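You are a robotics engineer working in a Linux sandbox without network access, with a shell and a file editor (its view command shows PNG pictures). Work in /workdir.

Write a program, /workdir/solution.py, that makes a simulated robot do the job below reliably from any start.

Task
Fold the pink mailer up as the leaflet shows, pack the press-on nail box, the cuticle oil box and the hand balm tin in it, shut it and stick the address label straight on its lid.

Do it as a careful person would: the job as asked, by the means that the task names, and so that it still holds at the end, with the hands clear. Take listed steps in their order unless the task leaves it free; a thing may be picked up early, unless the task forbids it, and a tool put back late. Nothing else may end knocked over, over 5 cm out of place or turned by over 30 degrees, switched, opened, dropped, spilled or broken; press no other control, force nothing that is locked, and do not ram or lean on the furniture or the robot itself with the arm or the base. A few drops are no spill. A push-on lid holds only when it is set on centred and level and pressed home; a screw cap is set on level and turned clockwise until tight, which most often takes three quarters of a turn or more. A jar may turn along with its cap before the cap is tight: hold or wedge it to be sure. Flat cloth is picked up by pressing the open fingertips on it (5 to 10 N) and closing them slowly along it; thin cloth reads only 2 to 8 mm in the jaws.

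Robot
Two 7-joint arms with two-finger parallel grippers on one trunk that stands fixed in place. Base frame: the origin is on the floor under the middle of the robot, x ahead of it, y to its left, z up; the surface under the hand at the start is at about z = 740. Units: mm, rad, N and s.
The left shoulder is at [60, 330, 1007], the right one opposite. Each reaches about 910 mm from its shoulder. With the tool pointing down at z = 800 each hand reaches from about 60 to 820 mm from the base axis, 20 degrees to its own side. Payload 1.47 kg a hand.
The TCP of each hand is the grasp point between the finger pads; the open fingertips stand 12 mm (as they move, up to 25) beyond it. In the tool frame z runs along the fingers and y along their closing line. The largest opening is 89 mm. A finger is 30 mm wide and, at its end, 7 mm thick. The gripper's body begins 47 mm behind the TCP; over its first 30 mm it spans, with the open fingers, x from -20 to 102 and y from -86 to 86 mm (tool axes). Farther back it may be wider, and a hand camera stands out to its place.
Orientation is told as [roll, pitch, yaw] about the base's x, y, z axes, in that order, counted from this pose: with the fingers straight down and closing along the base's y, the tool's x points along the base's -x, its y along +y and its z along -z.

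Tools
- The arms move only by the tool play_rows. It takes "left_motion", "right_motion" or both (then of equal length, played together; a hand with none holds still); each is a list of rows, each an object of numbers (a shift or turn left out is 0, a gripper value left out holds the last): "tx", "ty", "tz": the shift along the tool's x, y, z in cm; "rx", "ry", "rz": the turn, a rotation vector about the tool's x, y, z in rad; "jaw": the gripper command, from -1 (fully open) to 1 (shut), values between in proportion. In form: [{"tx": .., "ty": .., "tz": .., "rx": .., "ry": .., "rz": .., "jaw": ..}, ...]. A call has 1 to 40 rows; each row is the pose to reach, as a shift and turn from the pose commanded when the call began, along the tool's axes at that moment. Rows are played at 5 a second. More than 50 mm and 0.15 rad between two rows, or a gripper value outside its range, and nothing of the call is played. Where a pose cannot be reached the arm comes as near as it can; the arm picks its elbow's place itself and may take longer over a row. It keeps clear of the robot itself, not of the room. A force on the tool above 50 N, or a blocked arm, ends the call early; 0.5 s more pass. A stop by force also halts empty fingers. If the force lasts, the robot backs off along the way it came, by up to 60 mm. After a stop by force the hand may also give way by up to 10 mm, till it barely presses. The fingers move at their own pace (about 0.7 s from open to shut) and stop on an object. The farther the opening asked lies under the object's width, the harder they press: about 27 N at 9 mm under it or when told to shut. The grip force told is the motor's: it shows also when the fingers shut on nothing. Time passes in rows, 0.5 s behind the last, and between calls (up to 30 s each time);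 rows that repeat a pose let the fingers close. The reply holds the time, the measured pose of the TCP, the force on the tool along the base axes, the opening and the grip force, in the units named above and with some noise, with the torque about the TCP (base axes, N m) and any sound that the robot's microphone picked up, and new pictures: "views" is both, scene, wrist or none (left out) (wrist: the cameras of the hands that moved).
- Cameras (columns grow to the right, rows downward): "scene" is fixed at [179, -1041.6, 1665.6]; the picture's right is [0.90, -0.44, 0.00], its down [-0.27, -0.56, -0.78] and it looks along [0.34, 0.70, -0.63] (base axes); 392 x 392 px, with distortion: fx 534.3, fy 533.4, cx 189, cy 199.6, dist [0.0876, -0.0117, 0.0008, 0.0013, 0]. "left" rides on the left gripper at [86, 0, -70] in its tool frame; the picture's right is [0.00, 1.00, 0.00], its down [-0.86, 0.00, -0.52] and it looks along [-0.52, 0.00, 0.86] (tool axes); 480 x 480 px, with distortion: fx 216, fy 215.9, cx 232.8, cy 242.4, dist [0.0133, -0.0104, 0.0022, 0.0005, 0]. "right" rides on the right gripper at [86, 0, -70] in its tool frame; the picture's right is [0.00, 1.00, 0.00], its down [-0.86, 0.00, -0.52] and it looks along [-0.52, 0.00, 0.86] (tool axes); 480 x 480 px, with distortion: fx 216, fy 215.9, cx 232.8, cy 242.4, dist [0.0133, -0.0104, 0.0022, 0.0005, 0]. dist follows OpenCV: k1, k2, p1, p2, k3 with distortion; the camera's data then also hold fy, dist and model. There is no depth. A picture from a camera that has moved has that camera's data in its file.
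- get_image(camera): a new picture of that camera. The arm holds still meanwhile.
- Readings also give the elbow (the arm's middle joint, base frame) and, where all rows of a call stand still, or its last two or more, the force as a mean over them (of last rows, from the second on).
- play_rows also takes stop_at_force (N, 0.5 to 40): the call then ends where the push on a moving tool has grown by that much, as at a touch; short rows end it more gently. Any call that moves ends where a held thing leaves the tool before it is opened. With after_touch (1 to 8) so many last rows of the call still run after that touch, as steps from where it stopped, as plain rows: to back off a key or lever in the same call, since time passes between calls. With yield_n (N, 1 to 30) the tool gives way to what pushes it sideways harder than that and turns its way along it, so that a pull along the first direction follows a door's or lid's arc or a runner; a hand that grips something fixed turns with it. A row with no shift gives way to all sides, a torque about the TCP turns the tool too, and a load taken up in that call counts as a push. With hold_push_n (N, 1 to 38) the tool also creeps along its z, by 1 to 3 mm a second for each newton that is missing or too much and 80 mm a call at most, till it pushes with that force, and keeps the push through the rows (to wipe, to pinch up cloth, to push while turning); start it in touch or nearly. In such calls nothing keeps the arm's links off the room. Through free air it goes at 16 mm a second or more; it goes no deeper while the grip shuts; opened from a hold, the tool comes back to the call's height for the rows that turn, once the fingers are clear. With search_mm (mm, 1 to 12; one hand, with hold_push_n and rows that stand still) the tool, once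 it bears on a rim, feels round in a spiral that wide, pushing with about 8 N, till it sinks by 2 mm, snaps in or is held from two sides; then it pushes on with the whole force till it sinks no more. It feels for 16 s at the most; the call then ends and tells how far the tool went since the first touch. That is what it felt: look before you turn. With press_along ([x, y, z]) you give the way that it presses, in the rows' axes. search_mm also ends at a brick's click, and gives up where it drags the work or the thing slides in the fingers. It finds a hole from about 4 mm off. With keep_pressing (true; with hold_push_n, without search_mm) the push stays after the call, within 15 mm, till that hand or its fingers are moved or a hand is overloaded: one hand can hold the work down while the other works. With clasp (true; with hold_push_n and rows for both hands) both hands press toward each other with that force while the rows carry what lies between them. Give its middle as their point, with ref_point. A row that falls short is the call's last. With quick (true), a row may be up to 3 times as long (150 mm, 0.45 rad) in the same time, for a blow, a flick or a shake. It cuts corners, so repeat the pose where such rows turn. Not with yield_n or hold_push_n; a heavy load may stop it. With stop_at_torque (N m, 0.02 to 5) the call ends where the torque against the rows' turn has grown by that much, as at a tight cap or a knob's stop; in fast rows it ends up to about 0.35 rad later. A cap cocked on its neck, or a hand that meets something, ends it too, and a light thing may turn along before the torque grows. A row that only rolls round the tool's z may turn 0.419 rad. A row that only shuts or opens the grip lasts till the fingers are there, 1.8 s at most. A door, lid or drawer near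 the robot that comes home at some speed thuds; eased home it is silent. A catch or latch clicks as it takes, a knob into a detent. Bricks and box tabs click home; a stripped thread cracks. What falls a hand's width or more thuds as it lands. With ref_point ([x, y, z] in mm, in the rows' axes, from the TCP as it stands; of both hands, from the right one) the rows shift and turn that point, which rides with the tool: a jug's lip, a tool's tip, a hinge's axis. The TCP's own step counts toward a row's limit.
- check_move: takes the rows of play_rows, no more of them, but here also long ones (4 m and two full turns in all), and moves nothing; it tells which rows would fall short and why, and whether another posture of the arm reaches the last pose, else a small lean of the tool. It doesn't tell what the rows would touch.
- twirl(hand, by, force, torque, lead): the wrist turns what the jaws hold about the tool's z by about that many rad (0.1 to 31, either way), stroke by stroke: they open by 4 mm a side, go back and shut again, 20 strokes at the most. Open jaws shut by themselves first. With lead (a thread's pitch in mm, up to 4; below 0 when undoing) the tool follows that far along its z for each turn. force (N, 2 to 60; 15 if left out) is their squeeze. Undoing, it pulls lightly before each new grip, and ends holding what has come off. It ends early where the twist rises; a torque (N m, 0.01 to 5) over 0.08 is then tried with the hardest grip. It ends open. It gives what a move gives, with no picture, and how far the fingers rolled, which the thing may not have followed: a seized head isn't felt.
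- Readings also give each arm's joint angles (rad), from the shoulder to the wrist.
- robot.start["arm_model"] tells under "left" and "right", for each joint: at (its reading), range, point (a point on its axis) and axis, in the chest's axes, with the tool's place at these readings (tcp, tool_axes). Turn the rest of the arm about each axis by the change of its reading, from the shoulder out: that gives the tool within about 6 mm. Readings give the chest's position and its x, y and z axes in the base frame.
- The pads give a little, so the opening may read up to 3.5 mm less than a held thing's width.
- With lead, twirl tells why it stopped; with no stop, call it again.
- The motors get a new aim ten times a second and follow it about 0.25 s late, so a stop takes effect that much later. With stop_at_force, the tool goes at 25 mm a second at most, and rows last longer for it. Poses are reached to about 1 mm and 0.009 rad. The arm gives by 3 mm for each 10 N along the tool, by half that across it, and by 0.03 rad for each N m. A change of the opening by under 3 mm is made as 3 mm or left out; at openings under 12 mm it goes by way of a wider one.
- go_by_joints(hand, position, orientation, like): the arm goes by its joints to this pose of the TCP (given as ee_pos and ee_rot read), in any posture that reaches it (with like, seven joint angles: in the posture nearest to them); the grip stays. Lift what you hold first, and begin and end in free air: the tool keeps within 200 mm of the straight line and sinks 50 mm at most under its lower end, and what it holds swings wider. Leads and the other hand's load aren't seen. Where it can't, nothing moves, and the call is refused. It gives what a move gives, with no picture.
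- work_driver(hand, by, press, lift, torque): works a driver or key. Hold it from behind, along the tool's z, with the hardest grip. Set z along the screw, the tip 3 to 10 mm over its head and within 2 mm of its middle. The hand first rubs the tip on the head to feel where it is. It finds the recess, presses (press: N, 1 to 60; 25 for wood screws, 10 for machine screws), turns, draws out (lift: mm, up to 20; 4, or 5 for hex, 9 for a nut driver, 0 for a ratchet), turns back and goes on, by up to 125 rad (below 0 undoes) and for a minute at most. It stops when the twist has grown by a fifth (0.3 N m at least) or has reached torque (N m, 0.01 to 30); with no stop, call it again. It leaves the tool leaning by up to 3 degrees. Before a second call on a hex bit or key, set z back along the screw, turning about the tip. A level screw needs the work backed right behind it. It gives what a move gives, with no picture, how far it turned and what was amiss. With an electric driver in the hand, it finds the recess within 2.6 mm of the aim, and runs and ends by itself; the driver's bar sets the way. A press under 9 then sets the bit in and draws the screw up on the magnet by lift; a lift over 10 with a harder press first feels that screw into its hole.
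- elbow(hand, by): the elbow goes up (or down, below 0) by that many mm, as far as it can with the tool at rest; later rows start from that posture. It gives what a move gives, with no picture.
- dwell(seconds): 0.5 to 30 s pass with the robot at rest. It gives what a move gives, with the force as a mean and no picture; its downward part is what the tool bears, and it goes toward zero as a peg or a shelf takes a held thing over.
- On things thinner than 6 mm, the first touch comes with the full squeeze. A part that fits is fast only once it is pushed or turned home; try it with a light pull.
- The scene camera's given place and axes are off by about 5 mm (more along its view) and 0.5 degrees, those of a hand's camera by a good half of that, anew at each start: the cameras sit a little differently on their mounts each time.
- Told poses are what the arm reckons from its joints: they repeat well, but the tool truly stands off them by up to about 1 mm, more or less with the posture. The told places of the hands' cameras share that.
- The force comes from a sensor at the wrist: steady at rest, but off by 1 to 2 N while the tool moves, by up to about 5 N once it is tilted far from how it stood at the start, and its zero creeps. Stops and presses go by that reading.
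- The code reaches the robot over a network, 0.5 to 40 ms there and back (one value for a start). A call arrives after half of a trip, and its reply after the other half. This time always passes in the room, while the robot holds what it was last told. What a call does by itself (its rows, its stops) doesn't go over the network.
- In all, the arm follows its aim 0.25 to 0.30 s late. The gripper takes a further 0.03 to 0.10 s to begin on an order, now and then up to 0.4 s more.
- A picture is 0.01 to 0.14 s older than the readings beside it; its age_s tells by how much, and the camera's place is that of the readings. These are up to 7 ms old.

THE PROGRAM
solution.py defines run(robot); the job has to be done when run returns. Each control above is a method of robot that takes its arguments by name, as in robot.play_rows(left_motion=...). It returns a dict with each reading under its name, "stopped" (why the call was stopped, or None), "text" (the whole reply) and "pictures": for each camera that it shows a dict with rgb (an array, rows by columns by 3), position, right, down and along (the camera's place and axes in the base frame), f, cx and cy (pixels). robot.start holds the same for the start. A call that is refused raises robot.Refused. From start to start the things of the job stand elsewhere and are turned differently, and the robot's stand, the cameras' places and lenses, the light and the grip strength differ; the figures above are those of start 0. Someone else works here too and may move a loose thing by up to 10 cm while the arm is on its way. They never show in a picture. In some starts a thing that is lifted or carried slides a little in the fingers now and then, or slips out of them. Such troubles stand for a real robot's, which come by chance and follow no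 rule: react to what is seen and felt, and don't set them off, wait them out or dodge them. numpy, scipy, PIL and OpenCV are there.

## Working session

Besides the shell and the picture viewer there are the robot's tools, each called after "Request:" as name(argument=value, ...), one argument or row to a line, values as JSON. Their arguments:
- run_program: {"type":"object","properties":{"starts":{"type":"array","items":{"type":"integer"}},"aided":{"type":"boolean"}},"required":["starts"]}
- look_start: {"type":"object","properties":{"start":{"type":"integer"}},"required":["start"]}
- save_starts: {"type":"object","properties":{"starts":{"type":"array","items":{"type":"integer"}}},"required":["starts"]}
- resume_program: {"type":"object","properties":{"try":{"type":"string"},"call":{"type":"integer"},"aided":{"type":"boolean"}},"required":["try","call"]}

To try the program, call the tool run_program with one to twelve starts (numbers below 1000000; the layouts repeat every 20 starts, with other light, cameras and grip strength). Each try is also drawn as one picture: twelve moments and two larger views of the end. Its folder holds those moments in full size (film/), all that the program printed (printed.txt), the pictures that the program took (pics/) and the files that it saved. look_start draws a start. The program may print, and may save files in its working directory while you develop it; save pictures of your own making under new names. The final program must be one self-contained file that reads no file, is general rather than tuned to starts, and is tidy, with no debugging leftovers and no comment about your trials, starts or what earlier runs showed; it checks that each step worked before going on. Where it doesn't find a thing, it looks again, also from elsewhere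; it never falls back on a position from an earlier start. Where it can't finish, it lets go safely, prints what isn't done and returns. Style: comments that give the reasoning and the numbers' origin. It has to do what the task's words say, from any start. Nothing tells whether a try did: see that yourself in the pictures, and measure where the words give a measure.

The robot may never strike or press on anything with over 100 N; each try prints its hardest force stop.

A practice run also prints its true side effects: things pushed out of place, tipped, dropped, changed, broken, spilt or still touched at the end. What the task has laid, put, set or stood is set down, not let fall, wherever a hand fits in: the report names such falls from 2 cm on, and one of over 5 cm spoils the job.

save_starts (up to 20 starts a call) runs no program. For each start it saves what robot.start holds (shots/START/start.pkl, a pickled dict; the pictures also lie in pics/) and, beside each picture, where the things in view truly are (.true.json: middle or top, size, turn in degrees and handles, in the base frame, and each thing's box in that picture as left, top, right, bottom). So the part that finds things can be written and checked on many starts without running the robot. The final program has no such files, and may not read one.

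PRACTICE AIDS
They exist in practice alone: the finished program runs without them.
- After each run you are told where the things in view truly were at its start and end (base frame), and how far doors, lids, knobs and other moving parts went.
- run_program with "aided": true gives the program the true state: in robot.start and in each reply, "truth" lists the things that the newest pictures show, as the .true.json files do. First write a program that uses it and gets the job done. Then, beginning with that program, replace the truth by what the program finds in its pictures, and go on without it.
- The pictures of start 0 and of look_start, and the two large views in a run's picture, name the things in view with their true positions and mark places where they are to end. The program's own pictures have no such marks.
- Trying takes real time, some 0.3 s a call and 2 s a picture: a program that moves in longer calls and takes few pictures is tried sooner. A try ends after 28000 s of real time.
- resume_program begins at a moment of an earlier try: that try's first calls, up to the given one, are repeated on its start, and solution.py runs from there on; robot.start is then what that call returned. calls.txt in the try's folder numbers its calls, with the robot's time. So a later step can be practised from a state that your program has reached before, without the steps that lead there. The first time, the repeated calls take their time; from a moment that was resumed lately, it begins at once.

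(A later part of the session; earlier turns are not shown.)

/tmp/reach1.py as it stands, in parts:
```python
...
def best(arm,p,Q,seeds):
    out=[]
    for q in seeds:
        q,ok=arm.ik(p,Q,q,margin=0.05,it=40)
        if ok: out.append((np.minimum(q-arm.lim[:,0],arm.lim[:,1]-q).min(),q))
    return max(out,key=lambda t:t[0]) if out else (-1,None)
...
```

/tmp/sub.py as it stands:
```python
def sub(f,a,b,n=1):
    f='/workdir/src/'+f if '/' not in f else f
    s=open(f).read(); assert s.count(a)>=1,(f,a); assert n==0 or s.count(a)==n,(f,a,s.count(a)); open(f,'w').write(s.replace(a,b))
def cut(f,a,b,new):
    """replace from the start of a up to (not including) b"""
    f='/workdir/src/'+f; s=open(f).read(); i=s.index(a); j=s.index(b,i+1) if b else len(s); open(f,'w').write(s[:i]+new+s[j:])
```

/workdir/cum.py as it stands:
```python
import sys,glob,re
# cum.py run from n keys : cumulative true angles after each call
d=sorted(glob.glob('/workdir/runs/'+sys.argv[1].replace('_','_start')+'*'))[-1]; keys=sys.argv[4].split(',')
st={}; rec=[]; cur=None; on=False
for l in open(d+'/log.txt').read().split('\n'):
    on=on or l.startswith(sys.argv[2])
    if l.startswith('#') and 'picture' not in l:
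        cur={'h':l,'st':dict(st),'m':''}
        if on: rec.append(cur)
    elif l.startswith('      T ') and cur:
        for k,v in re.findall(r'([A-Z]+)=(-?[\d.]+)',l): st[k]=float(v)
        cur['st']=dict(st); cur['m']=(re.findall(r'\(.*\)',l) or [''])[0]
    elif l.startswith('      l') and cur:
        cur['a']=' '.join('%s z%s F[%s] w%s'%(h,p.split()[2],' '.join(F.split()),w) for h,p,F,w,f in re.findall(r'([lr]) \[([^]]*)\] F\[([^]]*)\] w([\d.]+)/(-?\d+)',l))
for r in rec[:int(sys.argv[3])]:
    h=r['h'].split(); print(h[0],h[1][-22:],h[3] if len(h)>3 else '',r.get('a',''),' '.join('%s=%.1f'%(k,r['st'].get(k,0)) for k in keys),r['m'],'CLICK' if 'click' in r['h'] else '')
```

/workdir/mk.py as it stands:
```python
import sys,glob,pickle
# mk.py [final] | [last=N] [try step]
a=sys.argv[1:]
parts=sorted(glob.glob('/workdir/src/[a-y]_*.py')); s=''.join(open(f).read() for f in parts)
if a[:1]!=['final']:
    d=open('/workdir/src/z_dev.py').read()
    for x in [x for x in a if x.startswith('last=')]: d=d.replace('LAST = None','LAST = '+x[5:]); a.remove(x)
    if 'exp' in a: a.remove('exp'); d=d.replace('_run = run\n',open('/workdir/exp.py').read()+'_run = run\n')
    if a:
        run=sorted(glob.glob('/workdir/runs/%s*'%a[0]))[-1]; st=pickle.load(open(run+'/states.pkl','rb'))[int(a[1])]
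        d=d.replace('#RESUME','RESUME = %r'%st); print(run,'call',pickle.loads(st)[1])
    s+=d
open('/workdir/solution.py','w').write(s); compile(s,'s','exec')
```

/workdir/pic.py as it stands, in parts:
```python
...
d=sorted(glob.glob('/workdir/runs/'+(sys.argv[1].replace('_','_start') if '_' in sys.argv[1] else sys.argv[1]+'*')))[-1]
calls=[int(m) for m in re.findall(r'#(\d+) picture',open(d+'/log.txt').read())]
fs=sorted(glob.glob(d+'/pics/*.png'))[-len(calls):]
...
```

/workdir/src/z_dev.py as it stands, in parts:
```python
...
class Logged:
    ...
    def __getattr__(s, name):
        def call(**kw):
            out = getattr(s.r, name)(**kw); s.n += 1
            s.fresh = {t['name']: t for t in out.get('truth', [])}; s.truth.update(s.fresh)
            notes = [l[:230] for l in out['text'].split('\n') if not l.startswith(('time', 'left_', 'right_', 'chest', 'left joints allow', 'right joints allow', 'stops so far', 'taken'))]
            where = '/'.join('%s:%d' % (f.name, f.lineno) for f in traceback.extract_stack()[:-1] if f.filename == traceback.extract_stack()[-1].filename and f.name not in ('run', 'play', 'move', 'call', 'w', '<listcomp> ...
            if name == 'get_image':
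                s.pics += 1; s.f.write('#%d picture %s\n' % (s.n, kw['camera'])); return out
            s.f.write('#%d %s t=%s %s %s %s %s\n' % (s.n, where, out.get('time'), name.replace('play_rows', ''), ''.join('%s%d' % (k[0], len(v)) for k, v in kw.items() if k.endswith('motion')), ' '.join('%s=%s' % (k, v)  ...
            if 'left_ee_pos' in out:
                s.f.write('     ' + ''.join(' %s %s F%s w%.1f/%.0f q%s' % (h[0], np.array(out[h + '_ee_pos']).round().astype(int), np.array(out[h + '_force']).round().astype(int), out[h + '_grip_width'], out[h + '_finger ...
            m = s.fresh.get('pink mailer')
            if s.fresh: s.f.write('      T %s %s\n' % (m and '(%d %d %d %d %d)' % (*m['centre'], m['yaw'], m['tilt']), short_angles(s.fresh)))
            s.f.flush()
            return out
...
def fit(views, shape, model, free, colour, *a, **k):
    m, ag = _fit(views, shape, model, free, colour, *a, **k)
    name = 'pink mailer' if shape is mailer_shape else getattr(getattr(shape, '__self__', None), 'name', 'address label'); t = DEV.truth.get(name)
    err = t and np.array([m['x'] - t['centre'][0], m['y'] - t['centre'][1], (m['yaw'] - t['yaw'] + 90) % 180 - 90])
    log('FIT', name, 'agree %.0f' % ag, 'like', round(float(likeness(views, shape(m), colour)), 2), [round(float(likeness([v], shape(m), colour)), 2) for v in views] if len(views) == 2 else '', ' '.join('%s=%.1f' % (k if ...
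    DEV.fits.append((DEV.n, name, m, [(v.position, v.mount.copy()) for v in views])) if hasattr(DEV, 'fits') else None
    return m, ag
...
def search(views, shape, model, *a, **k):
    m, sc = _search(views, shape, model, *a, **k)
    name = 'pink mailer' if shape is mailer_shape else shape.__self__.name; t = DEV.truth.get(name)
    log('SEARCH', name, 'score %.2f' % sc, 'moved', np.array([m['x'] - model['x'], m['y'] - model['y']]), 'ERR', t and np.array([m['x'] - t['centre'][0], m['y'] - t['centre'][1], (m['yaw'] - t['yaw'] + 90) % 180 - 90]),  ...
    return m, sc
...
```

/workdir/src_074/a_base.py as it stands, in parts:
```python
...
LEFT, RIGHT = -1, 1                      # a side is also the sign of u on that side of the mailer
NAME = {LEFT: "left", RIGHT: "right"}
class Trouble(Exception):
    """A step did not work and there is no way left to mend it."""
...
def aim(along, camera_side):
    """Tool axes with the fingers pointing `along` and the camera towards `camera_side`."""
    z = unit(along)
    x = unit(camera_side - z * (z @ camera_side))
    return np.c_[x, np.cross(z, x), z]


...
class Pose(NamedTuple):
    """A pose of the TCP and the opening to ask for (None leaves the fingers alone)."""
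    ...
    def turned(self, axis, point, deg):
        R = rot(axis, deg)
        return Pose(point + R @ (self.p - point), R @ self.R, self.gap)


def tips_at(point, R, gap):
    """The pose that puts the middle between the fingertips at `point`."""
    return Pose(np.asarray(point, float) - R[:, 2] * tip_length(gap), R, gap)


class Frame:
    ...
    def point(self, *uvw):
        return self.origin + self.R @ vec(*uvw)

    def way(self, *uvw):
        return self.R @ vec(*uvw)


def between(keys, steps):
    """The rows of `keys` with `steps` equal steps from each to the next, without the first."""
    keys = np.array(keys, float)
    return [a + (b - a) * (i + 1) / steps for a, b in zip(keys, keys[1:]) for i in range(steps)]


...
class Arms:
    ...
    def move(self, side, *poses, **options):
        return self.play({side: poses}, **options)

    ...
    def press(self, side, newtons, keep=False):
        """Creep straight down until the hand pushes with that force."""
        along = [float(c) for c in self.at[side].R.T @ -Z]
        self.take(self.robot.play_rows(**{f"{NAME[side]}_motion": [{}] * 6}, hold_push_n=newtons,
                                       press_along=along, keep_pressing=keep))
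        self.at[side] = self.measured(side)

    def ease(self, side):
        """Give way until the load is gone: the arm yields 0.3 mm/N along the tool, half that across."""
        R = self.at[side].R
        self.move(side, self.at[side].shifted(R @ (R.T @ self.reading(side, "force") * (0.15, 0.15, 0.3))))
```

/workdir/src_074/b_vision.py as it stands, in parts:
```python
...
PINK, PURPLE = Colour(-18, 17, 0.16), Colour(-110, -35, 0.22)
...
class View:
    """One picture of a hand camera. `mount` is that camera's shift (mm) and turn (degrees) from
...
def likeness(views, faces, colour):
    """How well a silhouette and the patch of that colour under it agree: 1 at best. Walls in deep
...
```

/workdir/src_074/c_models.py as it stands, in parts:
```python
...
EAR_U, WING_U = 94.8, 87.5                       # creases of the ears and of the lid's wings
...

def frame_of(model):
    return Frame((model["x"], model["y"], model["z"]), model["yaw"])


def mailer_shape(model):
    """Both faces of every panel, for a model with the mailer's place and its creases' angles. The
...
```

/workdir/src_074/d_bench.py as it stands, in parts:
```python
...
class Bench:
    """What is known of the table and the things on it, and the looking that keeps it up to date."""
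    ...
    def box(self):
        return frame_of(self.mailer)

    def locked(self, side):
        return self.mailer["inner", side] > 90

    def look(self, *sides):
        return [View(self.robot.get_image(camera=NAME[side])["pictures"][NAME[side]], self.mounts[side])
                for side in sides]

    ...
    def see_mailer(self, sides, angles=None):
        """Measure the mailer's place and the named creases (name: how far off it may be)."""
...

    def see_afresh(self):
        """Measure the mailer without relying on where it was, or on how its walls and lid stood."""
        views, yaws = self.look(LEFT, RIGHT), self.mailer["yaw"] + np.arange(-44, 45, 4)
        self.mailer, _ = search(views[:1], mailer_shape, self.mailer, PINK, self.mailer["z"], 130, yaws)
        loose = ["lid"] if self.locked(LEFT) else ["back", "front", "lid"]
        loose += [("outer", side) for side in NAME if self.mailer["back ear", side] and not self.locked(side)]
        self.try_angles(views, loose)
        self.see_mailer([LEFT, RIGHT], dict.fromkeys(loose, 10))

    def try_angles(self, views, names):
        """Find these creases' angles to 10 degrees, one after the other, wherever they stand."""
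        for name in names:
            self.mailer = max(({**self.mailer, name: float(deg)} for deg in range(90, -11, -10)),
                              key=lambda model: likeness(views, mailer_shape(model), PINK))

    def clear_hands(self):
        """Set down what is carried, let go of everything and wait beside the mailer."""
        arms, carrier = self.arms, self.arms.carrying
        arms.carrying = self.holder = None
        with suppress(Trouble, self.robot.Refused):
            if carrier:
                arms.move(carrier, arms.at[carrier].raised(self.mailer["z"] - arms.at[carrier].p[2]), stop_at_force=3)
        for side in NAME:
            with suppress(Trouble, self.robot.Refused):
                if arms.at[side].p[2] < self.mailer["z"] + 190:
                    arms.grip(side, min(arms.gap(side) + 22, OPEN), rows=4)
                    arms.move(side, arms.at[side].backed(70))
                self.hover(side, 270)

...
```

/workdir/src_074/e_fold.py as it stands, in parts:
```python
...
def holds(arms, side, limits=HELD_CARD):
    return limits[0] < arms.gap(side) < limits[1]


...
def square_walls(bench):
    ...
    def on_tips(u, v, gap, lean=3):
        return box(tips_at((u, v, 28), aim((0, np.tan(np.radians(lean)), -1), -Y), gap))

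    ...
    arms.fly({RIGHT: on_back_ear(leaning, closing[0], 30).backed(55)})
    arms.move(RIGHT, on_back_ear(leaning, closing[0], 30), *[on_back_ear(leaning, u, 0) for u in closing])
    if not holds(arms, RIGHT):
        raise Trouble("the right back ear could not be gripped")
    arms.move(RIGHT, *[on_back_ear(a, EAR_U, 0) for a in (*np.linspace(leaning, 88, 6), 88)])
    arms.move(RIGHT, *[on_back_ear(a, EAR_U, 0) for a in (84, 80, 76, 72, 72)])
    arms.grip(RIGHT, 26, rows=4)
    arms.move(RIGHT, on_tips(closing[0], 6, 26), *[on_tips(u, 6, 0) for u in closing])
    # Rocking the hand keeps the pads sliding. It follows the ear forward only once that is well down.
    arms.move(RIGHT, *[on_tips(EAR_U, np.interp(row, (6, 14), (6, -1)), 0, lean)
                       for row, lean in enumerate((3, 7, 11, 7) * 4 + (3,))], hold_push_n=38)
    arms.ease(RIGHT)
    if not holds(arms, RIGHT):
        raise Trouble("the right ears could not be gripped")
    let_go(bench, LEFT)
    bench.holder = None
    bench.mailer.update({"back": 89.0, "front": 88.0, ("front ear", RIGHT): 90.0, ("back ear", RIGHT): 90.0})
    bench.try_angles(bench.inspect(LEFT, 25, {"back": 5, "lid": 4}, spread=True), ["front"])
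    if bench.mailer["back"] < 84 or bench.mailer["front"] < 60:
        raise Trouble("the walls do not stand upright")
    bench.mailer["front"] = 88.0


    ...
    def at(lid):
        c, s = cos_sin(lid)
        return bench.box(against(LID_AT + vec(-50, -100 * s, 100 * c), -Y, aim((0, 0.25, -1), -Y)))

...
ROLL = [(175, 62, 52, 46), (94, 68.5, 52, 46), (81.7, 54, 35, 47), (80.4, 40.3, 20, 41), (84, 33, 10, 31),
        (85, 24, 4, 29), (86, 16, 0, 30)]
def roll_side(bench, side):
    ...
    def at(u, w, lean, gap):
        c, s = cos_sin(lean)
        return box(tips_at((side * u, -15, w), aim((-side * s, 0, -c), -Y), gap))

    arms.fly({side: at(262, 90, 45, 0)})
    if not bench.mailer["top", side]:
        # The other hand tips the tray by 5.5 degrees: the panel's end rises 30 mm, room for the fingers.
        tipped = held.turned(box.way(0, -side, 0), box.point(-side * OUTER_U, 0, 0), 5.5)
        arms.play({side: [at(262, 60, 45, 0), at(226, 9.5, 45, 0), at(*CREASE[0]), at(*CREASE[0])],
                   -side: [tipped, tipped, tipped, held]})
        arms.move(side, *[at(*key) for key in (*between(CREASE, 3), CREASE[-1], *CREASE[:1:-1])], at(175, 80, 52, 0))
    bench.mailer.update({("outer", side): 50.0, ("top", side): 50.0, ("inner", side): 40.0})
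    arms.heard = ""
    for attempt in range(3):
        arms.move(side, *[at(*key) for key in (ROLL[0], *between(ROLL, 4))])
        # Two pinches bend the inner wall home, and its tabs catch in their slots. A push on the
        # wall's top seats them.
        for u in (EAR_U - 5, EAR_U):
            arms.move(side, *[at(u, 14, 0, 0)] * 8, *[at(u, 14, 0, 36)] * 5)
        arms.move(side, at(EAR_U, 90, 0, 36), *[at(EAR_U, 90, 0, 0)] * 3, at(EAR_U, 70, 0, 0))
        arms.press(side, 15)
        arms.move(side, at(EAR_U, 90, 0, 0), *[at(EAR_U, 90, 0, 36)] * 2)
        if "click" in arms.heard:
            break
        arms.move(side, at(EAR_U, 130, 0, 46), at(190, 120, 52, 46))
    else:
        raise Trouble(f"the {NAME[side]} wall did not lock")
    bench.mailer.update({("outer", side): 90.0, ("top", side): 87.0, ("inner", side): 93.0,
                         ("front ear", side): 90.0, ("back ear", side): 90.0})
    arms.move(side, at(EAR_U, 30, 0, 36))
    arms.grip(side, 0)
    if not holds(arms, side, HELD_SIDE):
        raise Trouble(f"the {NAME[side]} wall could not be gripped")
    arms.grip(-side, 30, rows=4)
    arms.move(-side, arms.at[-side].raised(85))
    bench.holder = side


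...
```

```bash
cd /workdir && cat t_edge.py | head -30; ls runs/074_start61/pics | tail -4; cat runs/074_start61/pics/$(ls runs/074_start61/pics | grep json | grep -v true | tail -1) | head -c 600; echo; sed -n '/TROUBLE the front wall could/,$p' runs/074_start68/log.txt | grep -E "^(#|FIT|TROUBLE|====)" | sed 's/ERR \[[^]]*\]//; s/pink mailer//; s/ t=.*//; s/run:[0-9]*//' | cut -c1-200 | sed -n '8,40p'
```

```text
import sys,glob,re,json,pickle
src=''.join(open(f).read() for f in sorted(glob.glob('/workdir/src/[a-y]_*.py')))
exec(src.replace('    best = rise.argmax()\n','    best = rise.argmax(); globals()["RISE"] = rise\n'))
EJ=json.load(open('/workdir/edges.json'))
for d in sorted(glob.glob('/workdir/runs/06[5-9]*')+glob.glob('/workdir/runs/07*')+glob.glob('/workdir/runs/08*')):
    try: log=open(d+'/log.txt').read()
    except OSError: continue
    if '==== STEP 0' not in log or d<'/workdir/runs/'+sys.argv[1]: continue
    n,_,m,vs=pickle.load(open(d+'/fits.pkl','rb'))[0]
    fs=[f for f in sorted(glob.glob(d+'/pics/*.png')) if '/000_' not in f][:10]; views=[]
    for f,(pos,mount) in zip(fs,vs):
        cam=json.load(open(f[:-4]+'.json')); cam['rgb']=cv2.imread(f)[...,::-1]; views.append(View(cam,mount))
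    try: e=table_edge(views,m)
    except Trouble: e=np.nan
    b=RISE.argmax(); o=np.where(abs(np.arange(len(RISE))-b)<5,0,RISE)
    print('%s %.1f(%d) %d/%d'%(d[14:].replace('start',''),e,EJ[str(int(d.split('start')[1])%20)],RISE[b],o.max()),end=' | ')
204_left.json
204_left.png
205_right.json
205_right.png
{"position": [396.0, -470.5, 1065.4], "right": [-1.0, -0.0024, -0.0008], "down": [-0.0025, 0.8578, 0.5139], "along": [-0.0006, 0.5139, -0.8578], "f": 216.0, "cx": 232.8, "cy": 242.4, "fy": 215.9, "dist": [0.0133, -0.0104, 0.0022, 0.0005, 0], "model": "radial", "age_s": 0.042}
#171 picture left
#172 picture right
#173 picture left
#174 picture right
FIT  agree 723 like 0.97 [0.97, 0.98] x=451.5 y=-106.9 yaw=-89.8 back=58.9 front=47.9 lid=4.6 outer-1=72.2 outer+1=0.0  BW=65 FW=45 LBE=82 LFE=84 LIW=57 LOW=47 LWT=47 L=-2 RBE=82 RFE=84
==== STEP 5 roll the left side wall call 174
#175 roll_left_side:1122/square_walls:1012/take_wall:835/inspect:719/fly:235
#176 picture left
#177 picture right
FIT  agree 747 like 0.94 [0.93, 0.98] x=453.5 y=-107.4 yaw=-90.5 front=45.0  BW=65 FW=45 LBE=82 LFE=84 LIW=57 LOW=47 LWT=47 L=-2 RBE=82 RFE=84
#178 roll_left_side:1122/square_walls:1012/take_wall:839/fly:235
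#179 roll_left_side:1122/square_walls:1012/take_wall:840
#180 roll_left_side:1122/square_walls:1012/take_wall:848
#181 roll_left_side:1122/square_walls:1012/take_wall:849/ease:284
#182 roll_left_side:1122/square_walls:1013/slide:744
#183 roll_left_side:1122/square_walls:1014/inspect:718/hover:712/fly:235
#184 roll_left_side:1122/square_walls:1014/inspect:718/hover:713/turn:261
#185 roll_left_side:1122/square_walls:1014/inspect:719/fly:235
#186 picture right
#187 picture left
FIT  agree 387 like 0.78 [0.97, 0.65] x=452.2 y=-103.5 yaw=-89.8 back=56.4 lid=3.5 front=86.0  BW=64 FW=87 LBE=82 LFE=84 LIW=57 LOW=47 LWT=47 L=-2 RBE=82 RFE=84
FIT  agree 387 like 0.77 [0.97, 0.65] x=452.2 y=-103.6 yaw=-89.8 back=56.4 lid=3.5 front=86.0  BW=64 FW=87 LBE=82 LFE=84 LIW=57 LOW=47 LWT=47 L=-2 RBE=82 RFE=84
#188 picture right
#189 picture left
FIT  agree 417 like 0.77 [0.97, 0.65] x=452.3 y=-103.9 yaw=-89.7 back=56.7 lid=3.8 front=85.8  BW=64 FW=87 LBE=82 LFE=84 LIW=57 LOW=47 LWT=47 L=-2 RBE=82 RFE=84
#190 picture right
#191 picture left
TROUBLE the mailer does not look as it should
#192 picture left
#193 picture right
#194 clear_hands:703/grip:212
#195 clear_hands:704
#196 clear_hands:705/hover:712/fly:235
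```

```bash
cd /workdir && cat > /tmp/e2.py <<'E'
exec(open('/tmp/sub.py').read())
cut('d_bench.py','    def see_afresh(self):','    def try_angles','''    def see_afresh(self):
        """Measure the mailer without relying on where it was, or on how its walls and lid stood."""
        views, yaws = self.look(LEFT, RIGHT), self.mailer["yaw"] + np.arange(-44, 45, 4)
        loose = ["lid"] if self.locked(LEFT) else ["front", "back", "lid"]
        for again in range(2):
            self.try_angles(views, loose * 2)
            if likeness(views, mailer_shape(self.mailer), PINK) < 0.9:
                self.mailer, _ = search(views[:1], mailer_shape, self.mailer, PINK, self.mailer["z"], 130, yaws)
        self.see_mailer([LEFT, RIGHT], dict.fromkeys(loose, 10))

''')
sub('e_fold.py','''    bench.mailer.update({("outer", side): 50.0, ("top", side): 50.0, ("inner", side): 40.0})
''','''    bench.mailer.update({("outer", side): 48.0, ("top", side): 45.0, ("inner", side): 58.0})     # if it springs out
''')
sub('e_fold.py','''    arms.ease(RIGHT)
    if not holds(arms, RIGHT):
        raise Trouble("the right ears could not be gripped")
''','''    arms.ease(RIGHT)
    # Jammed down on the floor, the front ear tips its wall in by 2 degrees, and the side wall's top
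    # has only 1.5 to spare. Turning about the back ear lifts it by 1.5 mm.
    arms.move(RIGHT, *[arms.at[RIGHT].turned(box.way(1, 0, 0), box.point(EAR_U, 8, 17), -deg) for deg in (2, 4, 5, 5)])
    if not holds(arms, RIGHT):
        raise Trouble("the right ears could not be gripped")
''')
E
python3 /tmp/e2.py; cat > t_afresh.py <<'E'
import sys,glob,re,json,pickle
src=''.join(open(f).read() for f in sorted(glob.glob('/workdir/src/[a-y]_*.py'))); exec(src)
def load(d):
    log=open(d+'/log.txt').read(); calls=[(int(m),c) for m,c in re.findall(r'#(\d+) picture (\w+)',log)]
    fs=sorted(glob.glob(d+'/pics/*.png'))[-len(calls):]; return log,dict((c[0],f) for c,f in zip(calls,fs))
def view(f,mount):
    cam=json.load(open(f[:-4]+'.json')); cam['rgb']=cv2.imread(f)[...,::-1]; return View(cam,mount)
for s in (61,63,68,76):
    d='/workdir/runs/074_start%d'%s; log,pics=load(d); fits=pickle.load(open(d+'/fits.pkl','rb'))
    st=pickle.loads(pickle.load(open(d+'/states.pkl','rb'))[5])[2]
    i=log.index('TROUBLE the left wall did not'); calls=[int(m) for m in re.findall(r'#(\d+) picture',log[i:])][2:4]
    m=[f for f in fits if f[0]<calls[0]][-1][2]
    for dx,dy,dyaw in ((0,0,0),(15,-20,5),(40,50,-15)):
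        b=Bench.__new__(Bench); b.mounts=st['mounts']
        b.mailer={**m,("outer",LEFT):48.,("top",LEFT):45.,("inner",LEFT):58.,'x':m['x']+dx,'y':m['y']+dy,'yaw':m['yaw']+dyaw}
        b.look=lambda *sides:[view(pics[calls[s==RIGHT]],b.mounts[s]) for s in sides]
        try: b.see_afresh(); r='ok'
        except Trouble as e: r='FAIL'
        print(s,r,' '.join('%s=%.0f'%(k,b.mailer[k]) for k in ('x','y','yaw','front','back','lid')),'was %.0f %.0f'%(m['x'],m['y']),'like %.2f'%likeness(b.look(LEFT,RIGHT),mailer_shape(b.mailer),PINK))
    if s==68:
        m={**[f for f in fits if f[0]==187][0][2],("outer",LEFT):48.,("top",LEFT):45.,("inner",LEFT):58.}
        vs=[view(pics[186],b.mounts[RIGHT]),view(pics[187],b.mounts[LEFT])]
        m,ag=fit(vs,mailer_shape,m,dict(x=5,y=5,yaw=3,back=5,lid=4,front=4),PINK); print(ag,[likeness([v],mailer_shape(m),PINK) for v in vs],m['back'],m['lid'])
E
time python3 t_afresh.py
```

```text
61 ok x=495 y=-127 yaw=-91 front=38 back=67 lid=-3 was 496 -127 like 0.98
61 ok x=494 y=-128 yaw=-91 front=39 back=66 lid=-3 was 496 -127 like 0.98
61 ok x=495 y=-127 yaw=-91 front=38 back=67 lid=-3 was 496 -127 like 0.98
63 ok x=447 y=-27 yaw=-91 front=36 back=67 lid=-5 was 447 -24 like 0.99
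63 ok x=447 y=-27 yaw=-90 front=37 back=67 lid=-5 was 447 -24 like 0.99
63 ok x=447 y=-27 yaw=-91 front=36 back=66 lid=-1 was 447 -24 like 0.99
68 ok x=449 y=-105 yaw=-91 front=42 back=68 lid=1 was 451 -104 like 0.99
68 ok x=449 y=-105 yaw=-91 front=42 back=68 lid=0 was 451 -104 like 0.99
68 ok x=449 y=-105 yaw=-91 front=42 back=69 lid=-3 was 451 -104 like 0.99
438.0 [np.float64(0.9676325361542111), np.float64(0.9911088573360378)] 58.051319802893545 3.4310989852035
76 ok x=397 y=-26 yaw=-91 front=36 back=68 lid=-6 was 397 -25 like 0.99
76 ok x=397 y=-26 yaw=-91 front=36 back=68 lid=-6 was 397 -25 like 0.99
76 ok x=397 y=-26 yaw=-91 front=36 back=67 lid=-3 was 397 -25 like 0.99
real	0m29.858s
user	0m33.658s
sys	0m0.778s
```

```bash
cd /workdir && cat > /tmp/e3.py <<'E'
exec(open('/tmp/sub.py').read())
cut('d_bench.py','    def see_afresh(self):','    def clear_hands','''    def see_afresh(self):
        """Measure the mailer without relying on where it was, or on how its walls and lid stood."""
        views, yaws = self.look(LEFT, RIGHT), self.mailer["yaw"] + np.arange(-44, 45, 4)
        for again in range(2):
            for side in NAME:
                if self.mailer["top", side]:
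                    self.choose(views, [side_wall(side, LOCKED), side_wall(side, SPRUNG)])
            loose = ["lid"] if self.locked(LEFT) else ["front", "back", "lid"]
            self.try_angles(views, loose * 2)
            if likeness(views, mailer_shape(self.mailer), PINK) < 0.9:
                self.mailer, _ = search(views[:1], mailer_shape, self.mailer, PINK, self.mailer["z"], 130, yaws)
        self.see_mailer([LEFT, RIGHT], dict.fromkeys(loose, 10))

    def choose(self, views, changes):
        """Make the one of these changes to the mailer's model that the pictures agree with best."""
        self.mailer = max(({**self.mailer, **change} for change in changes),
                          key=lambda model: likeness(views, mailer_shape(model), PINK))

    def try_angles(self, views, names):
        """Find these creases' angles to 10 degrees, one after the other, wherever they stand."""
        for name in names:
            self.choose(views, [{name: float(deg)} for deg in range(90, -11, -10)])

''')
sub('c_models.py','''

def frame_of(model):''','''LOCKED, SPRUNG = (90.0, 87.0, 93.0), (48.0, 45.0, 58.0)      # a rolled side wall that holds, or has let go


def side_wall(side, angles):
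    return {(part, side): deg for part, deg in zip(("outer", "top", "inner"), angles)}


def frame_of(model):''')
cut('e_fold.py','    bench.mailer.update({("outer", side): 48.0','    arms.move(side, at(EAR_U, 30, 0, 36))','''    bench.mailer.update(side_wall(side, SPRUNG))
    arms.heard = ""
    arms.move(side, *[at(*key) for key in (ROLL[0], *between(ROLL, 4))])
    # Two pinches bend the inner wall home, and its tabs catch in their slots. A push on the wall's
    # top seats them.
    for u in (EAR_U - 5, EAR_U):
        arms.move(side, *[at(u, 14, 0, 0)] * 8, *[at(u, 14, 0, 36)] * 5)
    arms.move(side, at(EAR_U, 90, 0, 36), *[at(EAR_U, 90, 0, 0)] * 3, at(EAR_U, 70, 0, 0))
    arms.press(side, 15)
    arms.move(side, at(EAR_U, 90, 0, 0), *[at(EAR_U, 90, 0, 36)] * 2)
    if "click" not in arms.heard:
        raise Trouble(f"the {NAME[side]} wall did not lock")
    bench.mailer.update({**side_wall(side, LOCKED), ("front ear", side): 90.0, ("back ear", side): 90.0})
''')
E
python3 /tmp/e3.py; sed -i 's/from the first/from the first/' t_afresh.py; python3 - <<'E'
s=open('/workdir/t_afresh.py').read()
s=s.replace("for dx,dy,dyaw in ((0,0,0),(15,-20,5),(40,50,-15)):","for dx,dy,dyaw in ((0,0,0),(40,50,-15)):").replace('''b.mailer={**m,("outer",LEFT):48.,("top",LEFT):45.,("inner",LEFT):58.,''','''b.mailer={**m,**side_wall(LEFT,LOCKED),''').replace("'was %.0f","b.locked(LEFT),'was %.0f")
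open('/workdir/t_afresh.py','w').write(s)
E
python3 t_afresh.py; cat > exp.py <<'E'
_turned = Pose.turned; PASS = [0]
def turned(self, axis, point, deg):
    if deg < 0 and [f.name for f in traceback.extract_stack()[-3:-1]] == ['square_walls', '<listcomp>'] and PASS[0] < 4:
        PASS[0] += 1; deg = 0.0001
    return _turned(self, axis, point, deg)
Pose.turned = turned
E
python3 --version; python3 mk.py exp last=7 074_start61 5
```

```text
61 ok x=495 y=-127 yaw=-91 front=38 back=67 lid=-3 False was 496 -127 like 0.98
61 ok x=467 y=-126 yaw=-91 front=77 back=43 lid=11 False was 496 -127 like 0.90
63 ok x=447 y=-27 yaw=-91 front=36 back=67 lid=-5 False was 447 -24 like 0.99
63 FAIL x=397 y=-22 yaw=-98 front=90 back=40 lid=-10 False was 447 -24 like 0.83
68 ok x=449 y=-105 yaw=-91 front=42 back=68 lid=1 False was 451 -104 like 0.99
68 ok x=417 y=-102 yaw=-90 front=83 back=42 lid=2 False was 451 -104 like 0.87
438.0 [np.float64(0.9676325361542111), np.float64(0.9911088573360378)] 58.051319802893545 3.4310989852035
76 ok x=397 y=-26 yaw=-91 front=36 back=68 lid=-6 False was 397 -25 like 0.99
76 ok x=359 y=-25 yaw=-90 front=86 back=43 lid=-5 False was 397 -25 like 0.89
Python 3.13.15
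/workdir/runs/074_start61 call 96
```

```bash
cd /workdir && cat > exp.py <<'E'
_turned = Pose.turned; PASS = [0]
def turned(self, axis, point, deg):
    if deg < 0 and axis is not X and 'square_walls' in [f.name for f in traceback.extract_stack()[-3:-1]] and PASS[0] < 4:
        PASS[0] += 1; deg = 0.0001
    return _turned(self, axis, point, deg)
Pose.turned = turned
E
python3 mk.py exp last=7 074_start61 5
```

```text
/workdir/runs/074_start61 call 96
```

Request:
resume_program(
  try="074_start61",
  call=96,
  aided=true,
)

```text
start 61: the program ran to its end; ended at 481 s after 158 calls; force stops 0; side effects: none; picture: runs/076_start61/film.png
truly, at the start (base frame, mm): pink mailer middle [591.0, -167.0, 741.0], turned -109.0 degrees; press-on nail box middle [573.0, 176.0, 748.0], turned 54.0 degrees; pink mailer inside top [595.0, -168.0, 743.0], turned -109.0 degrees; cuticle oil box middle [668.0, 158.0, 750.0], turned -67.0 degrees; hand balm tin middle [765.0, 102.0, 749.0], turned -95.0 degrees; address label middle [614.0, -435.0, 815.0], turned -96.0 degrees; pink mailer left front ear middle [549.0, -23.0, 741.0], turned to -0.0 degrees (shut 90.0, open 0.0); pink mailer left inner wall middle [656.0, 16.0, 741.0], turned to 0.0 degrees (shut 90.0, open 0.0); pink mailer left wall top middle [645.0, -15.0, 741.0], turned to 0.0 degrees (shut 90.0, open 0.0); pink mailer left outer wall middle [634.0, -46.0, 741.0], turned to -0.0 degrees (shut 90.0, open 0.0); pink mailer right front ear middle [469.0, -252.0, 741.0], turned to -0.0 degrees (shut 90.0, open 0.0); pink mailer front wall middle [508.0, -137.0, 741.0], turned to 0.0 degrees (shut 90.0, open 0.0); pink mailer right wall top middle [538.0, -318.0, 741.0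], turned to 0.0 degrees (shut 90.0, open 0.0); pink mailer right outer wall middle [549.0, -287.0, 741.0], turned to -0.0 degrees (shut 90.0, open 0.0); pink mailer right inner wall middle [527.0, -349.0, 741.0], turned to 0.0 degrees (shut 90.0, open 0.0); pink mailer left back ear middle [714.0, -81.0, 741.0], turned to 0.0 degrees (shut 90.0, open 0.0)
truly, at the end (base frame, mm): pink mailer middle [496.0, -106.0, 741.0], turned -90.0 degrees; press-on nail box middle [573.0, 176.0, 748.0], turned 54.0 degrees; pink mailer inside top [500.0, -106.0, 743.0], turned -90.0 degrees; cuticle oil box middle [668.0, 158.0, 750.0], turned -67.0 degrees; address label middle [614.0, -435.0, 815.0], turned -96.0 degrees; pink mailer left wall top middle [497.0, 31.0, 790.0], turned to 38.6 degrees (shut 90.0, open 0.0); pink mailer left inner wall middle [497.0, 5.0, 806.0], turned to 65.7 degrees (shut 90.0, open 0.0); pink mailer left lid wing middle [603.0, 2.0, 849.0], turned to 0.2 degrees (shut 90.0, open 0.0); pink mailer right lid wing middle [603.0, -215.0, 849.0], turned to -1.1 degrees (shut 90.0, open 0.0); pink mailer right inner wall middle [495.0, -299.0, 742.0], turned to -0.0 degrees (shut 90.0, open 0.0); pink mailer right wall top middle [495.0, -267.0, 742.0], turned to -0.0 degrees (shut 90.0, open 0.0); pink mailer right front ear middle [433.0, -203.0, 780.0], turned to 84.6 degrees (shut 90.0, open 0.0); pink mailer left outer wall middle [497.0, 12.0, 764.0], turned to 49.3 degrees (shut 90.0, open 0.0); pink mailer left front ear middle [434.0, -9.0, 780.0], turned to 86.0 degrees (shut 90.0, open 0.0); pink mailer left back ear middle [543.0, -7.0, 778.0], turned to 81.0 degrees (shut 90.0, open 0.0); pink mailer right back ear middle [542.0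, -205.0, 778.0], turned to 82.4 degrees (shut 90.0, open 0.0)
truly, parts that move: pink mailer left front ear turns from 90 (shut) to 0 (open) degrees: -0 at the start, -0 to 89.5 on the way, 86 at the end; pink mailer left inner wall turns from 90 (shut) to 0 (open) degrees: 0 at the start, 0 to 106.5 on the way, 65.7 at the end; pink mailer left wall top turns from 90 (shut) to 0 (open) degrees: 0 at the start, 0 to 77.2 on the way, 38.6 at the end; pink mailer left outer wall turns from 90 (shut) to 0 (open) degrees: -0 at the start, -0 to 89 on the way, 49.3 at the end; pink mailer right front ear turns from 90 (shut) to 0 (open) degrees: -0 at the start, -0 to 91.9 on the way, 84.6 at the end; pink mailer front wall turns from 90 (shut) to 0 (open) degrees: 0 at the start, 0 to 92.3 on the way, 41.7 at the end; pink mailer right wall top turns from 90 (shut) to 0 (open) degrees: 0 at the start, 0 to 0 on the way, -0 at the end; pink mailer right outer wall turns from 90 (shut) to 0 (open) degrees: -0 at the start, -0 to 0.9 on the way, 0.4 at the end
TROUBLE in 5 call 130
Could not roll the left side wall: the left wall did not lock.
TROUBLE in 5 call 185
Could not roll the left side wall: the left wall did not lock.
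TROUBLE in 5 call 240
Could not roll the left side wall: the left wall did not lock.
Not done: roll the left side wall, roll the right side wall, set the tray in place, pack the goods, fold the lid's flaps, shut the lid, lay the label on, press the label down.
END
```

```bash
cd /workdir && python3 cum.py 076_61 "#106" 200 BW,FW,LOW,LWT,LIW | grep -E "square_walls:10[0-9]+ |roll_side:[0-9]+ |ease" | sed -E 's/l z[0-9]+ //; s/\(.*\)//' | cut -c1-150
```

```text
#106 1133/square_walls:1044 r6 F[0 1 1] w3.2 r z793 F[0 -1 0] w3.2 BW=67.0 FW=88.4 LOW=0.0 LWT=0.0 LIW=0.0  
#107 1133/square_walls:1046 r17 F[5 -1 -2] w3.6 r z770 F[-1 -2 27] w3.2 BW=89.4 FW=92.3 LOW=0.0 LWT=0.0 LIW=0.0  
#108 re_walls:1048/ease:284 r1 F[3 0 -1] w3.6 r z770 F[0 0 10] w3.2 BW=89.3 FW=91.8 LOW=0.0 LWT=0.0 LIW=0.0  
#109 1133/square_walls:1051 r4 F[3 0 -1] w3.2 r z770 F[0 0 10] w3.2 BW=89.2 FW=91.8 LOW=0.0 LWT=0.0 LIW=0.0  
#123 de:1135/roll_side:1098 l5r5 F[0 0 -1] w0.0 r z770 F[-1 -2 11] w3.2 BW=89.6 FW=92.3 LOW=8.6 LWT=7.5 LIW=6.8  
#124 de:1135/roll_side:1100 l29 F[0 -1 0] w0.0 r z769 F[1 0 8] w3.2 BW=89.6 FW=92.3 LOW=46.4 LWT=33.6 LIW=20.3  
#125 de:1135/roll_side:1103 l25 F[1 -1 2] w28.9 r z770 F[2 0 9] w3.2 BW=89.6 FW=91.4 LOW=88.3 LWT=77.2 LIW=81.4  
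#126 de:1135/roll_side:1107 l13 F[0 -1 0] w36.4 r z770 F[0 -2 10] w3.2 BW=89.6 FW=91.4 LOW=88.9 LWT=66.2 LIW=95.4  
#127 de:1135/roll_side:1107 l13 F[1 -1 0] w36.4 r z770 F[1 0 9] w3.2 BW=89.6 FW=91.4 LOW=89.0 LWT=65.6 LIW=98.8  
#128 de:1135/roll_side:1108 l6 F[0 0 0] w0.0 r z769 F[0 0 9] w3.2 BW=89.6 FW=91.4 LOW=50.2 LWT=44.1 LIW=66.6  
#130 de:1135/roll_side:1110 l3 F[1 0 0] w36.0 r z769 F[1 0 8] w3.2 BW=89.6 FW=91.4 LOW=48.4 LWT=41.0 LIW=61.2  
#151 take_wall:862/ease:284 l1 F[0 0 1] w3.2 r z995 F[0 -1 0] w88.8 BW=64.0 FW=89.1 LOW=48.0 LWT=40.8 LIW=61.1  
#159 1133/square_walls:1038 r7 F[0 1 1] w2.9 r z800 F[1 -3 0] w2.9 BW=62.8 FW=89.3 LOW=48.0 LWT=40.7 LIW=61.0  
#160 1133/square_walls:1041 r7 F[0 2 0] w2.9 r z787 F[2 -2 0] w2.9 BW=87.6 FW=89.6 LOW=47.8 LWT=40.7 LIW=61.0  
#161 1133/square_walls:1042 r5 F[-1 2 1] w2.9 r z797 F[2 -2 0] w3.2 BW=72.1 FW=89.4 LOW=47.8 LWT=40.7 LIW=61.0  
#163 1133/square_walls:1044 r6 F[-1 2 2] w3.2 r z793 F[2 -3 0] w3.2 BW=65.4 FW=89.2 LOW=47.8 LWT=40.7 LIW=61.0  
#164 1133/square_walls:1046 r17 F[4 0 -2] w3.6 r z771 F[-2 -4 26] w3.2 BW=86.5 FW=92.3 LOW=47.8 LWT=40.7 LIW=61.0  
#165 re_walls:1048/ease:284 r1 F[1 2 0] w3.6 r z770 F[2 -2 10] w3.2 BW=86.8 FW=92.1 LOW=47.8 LWT=40.7 LIW=61.0  
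#166 1133/square_walls:1051 r4 F[-1 3 1] w3.2 r z770 F[1 -3 10] w3.2 BW=87.4 FW=90.9 LOW=47.8 LWT=40.7 LIW=61.0  
#180 de:1135/roll_side:1103 l26 F[1 -1 1] w31.2 r z769 F[1 -1 7] w3.2 BW=88.0 FW=91.5 LOW=88.3 LWT=40.7 LIW=98.5  
#181 de:1135/roll_side:1107 l13 F[0 -1 0] w36.4 r z770 F[1 -2 7] w3.2 BW=88.0 FW=91.5 LOW=88.5 LWT=40.7 LIW=97.4  
#182 de:1135/roll_side:1107 l13 F[1 -1 1] w36.4 r z769 F[1 0 7] w3.2 BW=88.0 FW=91.5 LOW=88.8 LWT=40.7 LIW=100.6  
#183 de:1135/roll_side:1108 l6 F[1 0 0] w0.0 r z769 F[1 0 7] w3.2 BW=88.0 FW=91.5 LOW=50.7 LWT=40.7 LIW=68.5  
#185 de:1135/roll_side:1110 l3 F[1 0 0] w36.0 r z769 F[1 0 6] w3.2 BW=88.0 FW=91.5 LOW=49.6 LWT=40.7 LIW=65.9  
#206 take_wall:862/ease:284 l1 F[0 0 1] w3.6 r z995 F[1 -1 0] w88.8 BW=65.0 FW=88.4 LOW=49.3 LWT=39.1 LIW=63.5  
#214 1133/square_walls:1038 r7 F[0 1 1] w4.0 r z800 F[2 -2 0] w2.9 BW=64.1 FW=87.3 LOW=49.2 LWT=39.1 LIW=63.5  
#215 1133/square_walls:1041 r7 F[0 2 1] w3.6 r z787 F[2 -2 0] w2.9 BW=88.7 FW=88.0 LOW=49.1 LWT=39.1 LIW=63.5  
#216 1133/square_walls:1042 r5 F[0 1 1] w3.6 r z797 F[1 -1 0] w2.9 BW=73.1 FW=87.7 LOW=49.1 LWT=39.1 LIW=63.5  
#218 1133/square_walls:1044 r6 F[0 2 1] w4.0 r z792 F[1 -2 0] w3.2 BW=66.3 FW=87.3 LOW=49.1 LWT=39.1 LIW=63.5  
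#219 1133/square_walls:1046 r17 F[4 0 -2] w4.8 r z770 F[-1 -4 27] w3.2 BW=87.9 FW=92.3 LOW=49.0 LWT=39.1 LIW=63.5  
#220 re_walls:1048/ease:284 r1 F[0 1 0] w4.4 r z770 F[2 -1 9] w3.2 BW=88.0 FW=92.3 LOW=49.0 LWT=39.1 LIW=63.5  
#221 1133/square_walls:1051 r4 F[0 2 0] w4.0 r z769 F[0 -1 8] w3.2 BW=89.1 FW=91.8 LOW=49.0 LWT=39.1 LIW=63.5  
#235 de:1135/roll_side:1103 l26 F[1 -1 0] w30.8 r z769 F[1 -1 8] w3.2 BW=89.1 FW=91.5 LOW=88.5 LWT=39.1 LIW=106.5  
#236 de:1135/roll_side:1107 l13 F[0 0 1] w36.4 r z769 F[1 -2 8] w3.2 BW=89.1 FW=91.5 LOW=88.6 LWT=39.1 LIW=100.7  
#237 de:1135/roll_side:1107 l13 F[1 0 0] w36.4 r z769 F[0 1 8] w3.2 BW=89.1 FW=91.5 LOW=88.9 LWT=39.1 LIW=103.7  
#238 de:1135/roll_side:1108 l6 F[1 1 1] w0.0 r z769 F[1 0 7] w3.2 BW=89.1 FW=91.5 LOW=51.3 LWT=39.1 LIW=69.7  
#240 de:1135/roll_side:1110 l3 F[0 0 1] w36.0 r z769 F[0 0 8] w3.2 BW=89.1 FW=91.5 LOW=49.4 LWT=39.1 LIW=69.2  
```

```bash
cd /workdir && cat > /tmp/e4.py <<'E'
exec(open('/tmp/sub.py').read())
cut('e_fold.py','    # Rocking the hand keeps the pads sliding.','    if not holds(arms, RIGHT):\n        raise Trouble("the right ears could','''    # Rocking keeps the pads sliding until the fingertips stand on the floor. By then the front ear is
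    # jammed down and its wall leans in by 2 degrees, where the side wall's top has only 1.5 to spare;
    # so the hand ends tipped back on the fingertips' rear corner, which lifts that ear by 2 mm.
    arms.move(RIGHT, *[on_tips(EAR_U, np.interp(row, (6, 14), (6, -1)), 0, lean)
                       for row, lean in enumerate((3, 7, 11, 7) * 6 + (3, 1, -1, -3, -5, -5))], hold_push_n=38)
    arms.ease(RIGHT)
''')
sub('e_fold.py','tips_at((u, v, 28), aim((0, np.tan','tips_at((u, v, 30), aim((0, np.tan')
E
python3 /tmp/e4.py; sed -n '/^def square_walls/,/^def lean_lid/p' src/e_fold.py | tail -28; python3 mk.py last=6
```

```text
    closing = np.linspace(EAR_U + 3, EAR_U, 5)
    arms.fly({RIGHT: on_back_ear(leaning, closing[0], 30).backed(55)})
    arms.move(RIGHT, on_back_ear(leaning, closing[0], 30), *[on_back_ear(leaning, u, 0) for u in closing])
    if not holds(arms, RIGHT):
        raise Trouble("the right back ear could not be gripped")
    arms.move(RIGHT, *[on_back_ear(a, EAR_U, 0) for a in (*np.linspace(leaning, 88, 6), 88)])
    arms.move(RIGHT, *[on_back_ear(a, EAR_U, 0) for a in (84, 80, 76, 72, 72)])
    arms.grip(RIGHT, 26, rows=4)
    arms.move(RIGHT, on_tips(closing[0], 6, 26), *[on_tips(u, 6, 0) for u in closing])
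    # Rocking keeps the pads sliding until the fingertips stand on the floor. By then the front ear is
    # jammed down and its wall leans in by 2 degrees, where the side wall's top has only 1.5 to spare;
    # so the hand ends tipped back on the fingertips' rear corner, which lifts that ear by 2 mm.
    arms.move(RIGHT, *[on_tips(EAR_U, np.interp(row, (6, 14), (6, -1)), 0, lean)
                       for row, lean in enumerate((3, 7, 11, 7) * 6 + (3, 1, -1, -3, -5, -5))], hold_push_n=38)
    arms.ease(RIGHT)
    if not holds(arms, RIGHT):
        raise Trouble("the right ears could not be gripped")
    let_go(bench, LEFT)
    bench.holder = None
    bench.mailer.update({"back": 89.0, "front": 88.0, ("front ear", RIGHT): 90.0, ("back ear", RIGHT): 90.0})
    bench.try_angles(bench.inspect(LEFT, 25, {"back": 5, "lid": 4}, spread=True), ["front"])
    if bench.mailer["back"] < 84 or bench.mailer["front"] < 60:
        raise Trouble("the walls do not stand upright")
    bench.mailer["front"] = 88.0


def lean_lid_back(bench):
```

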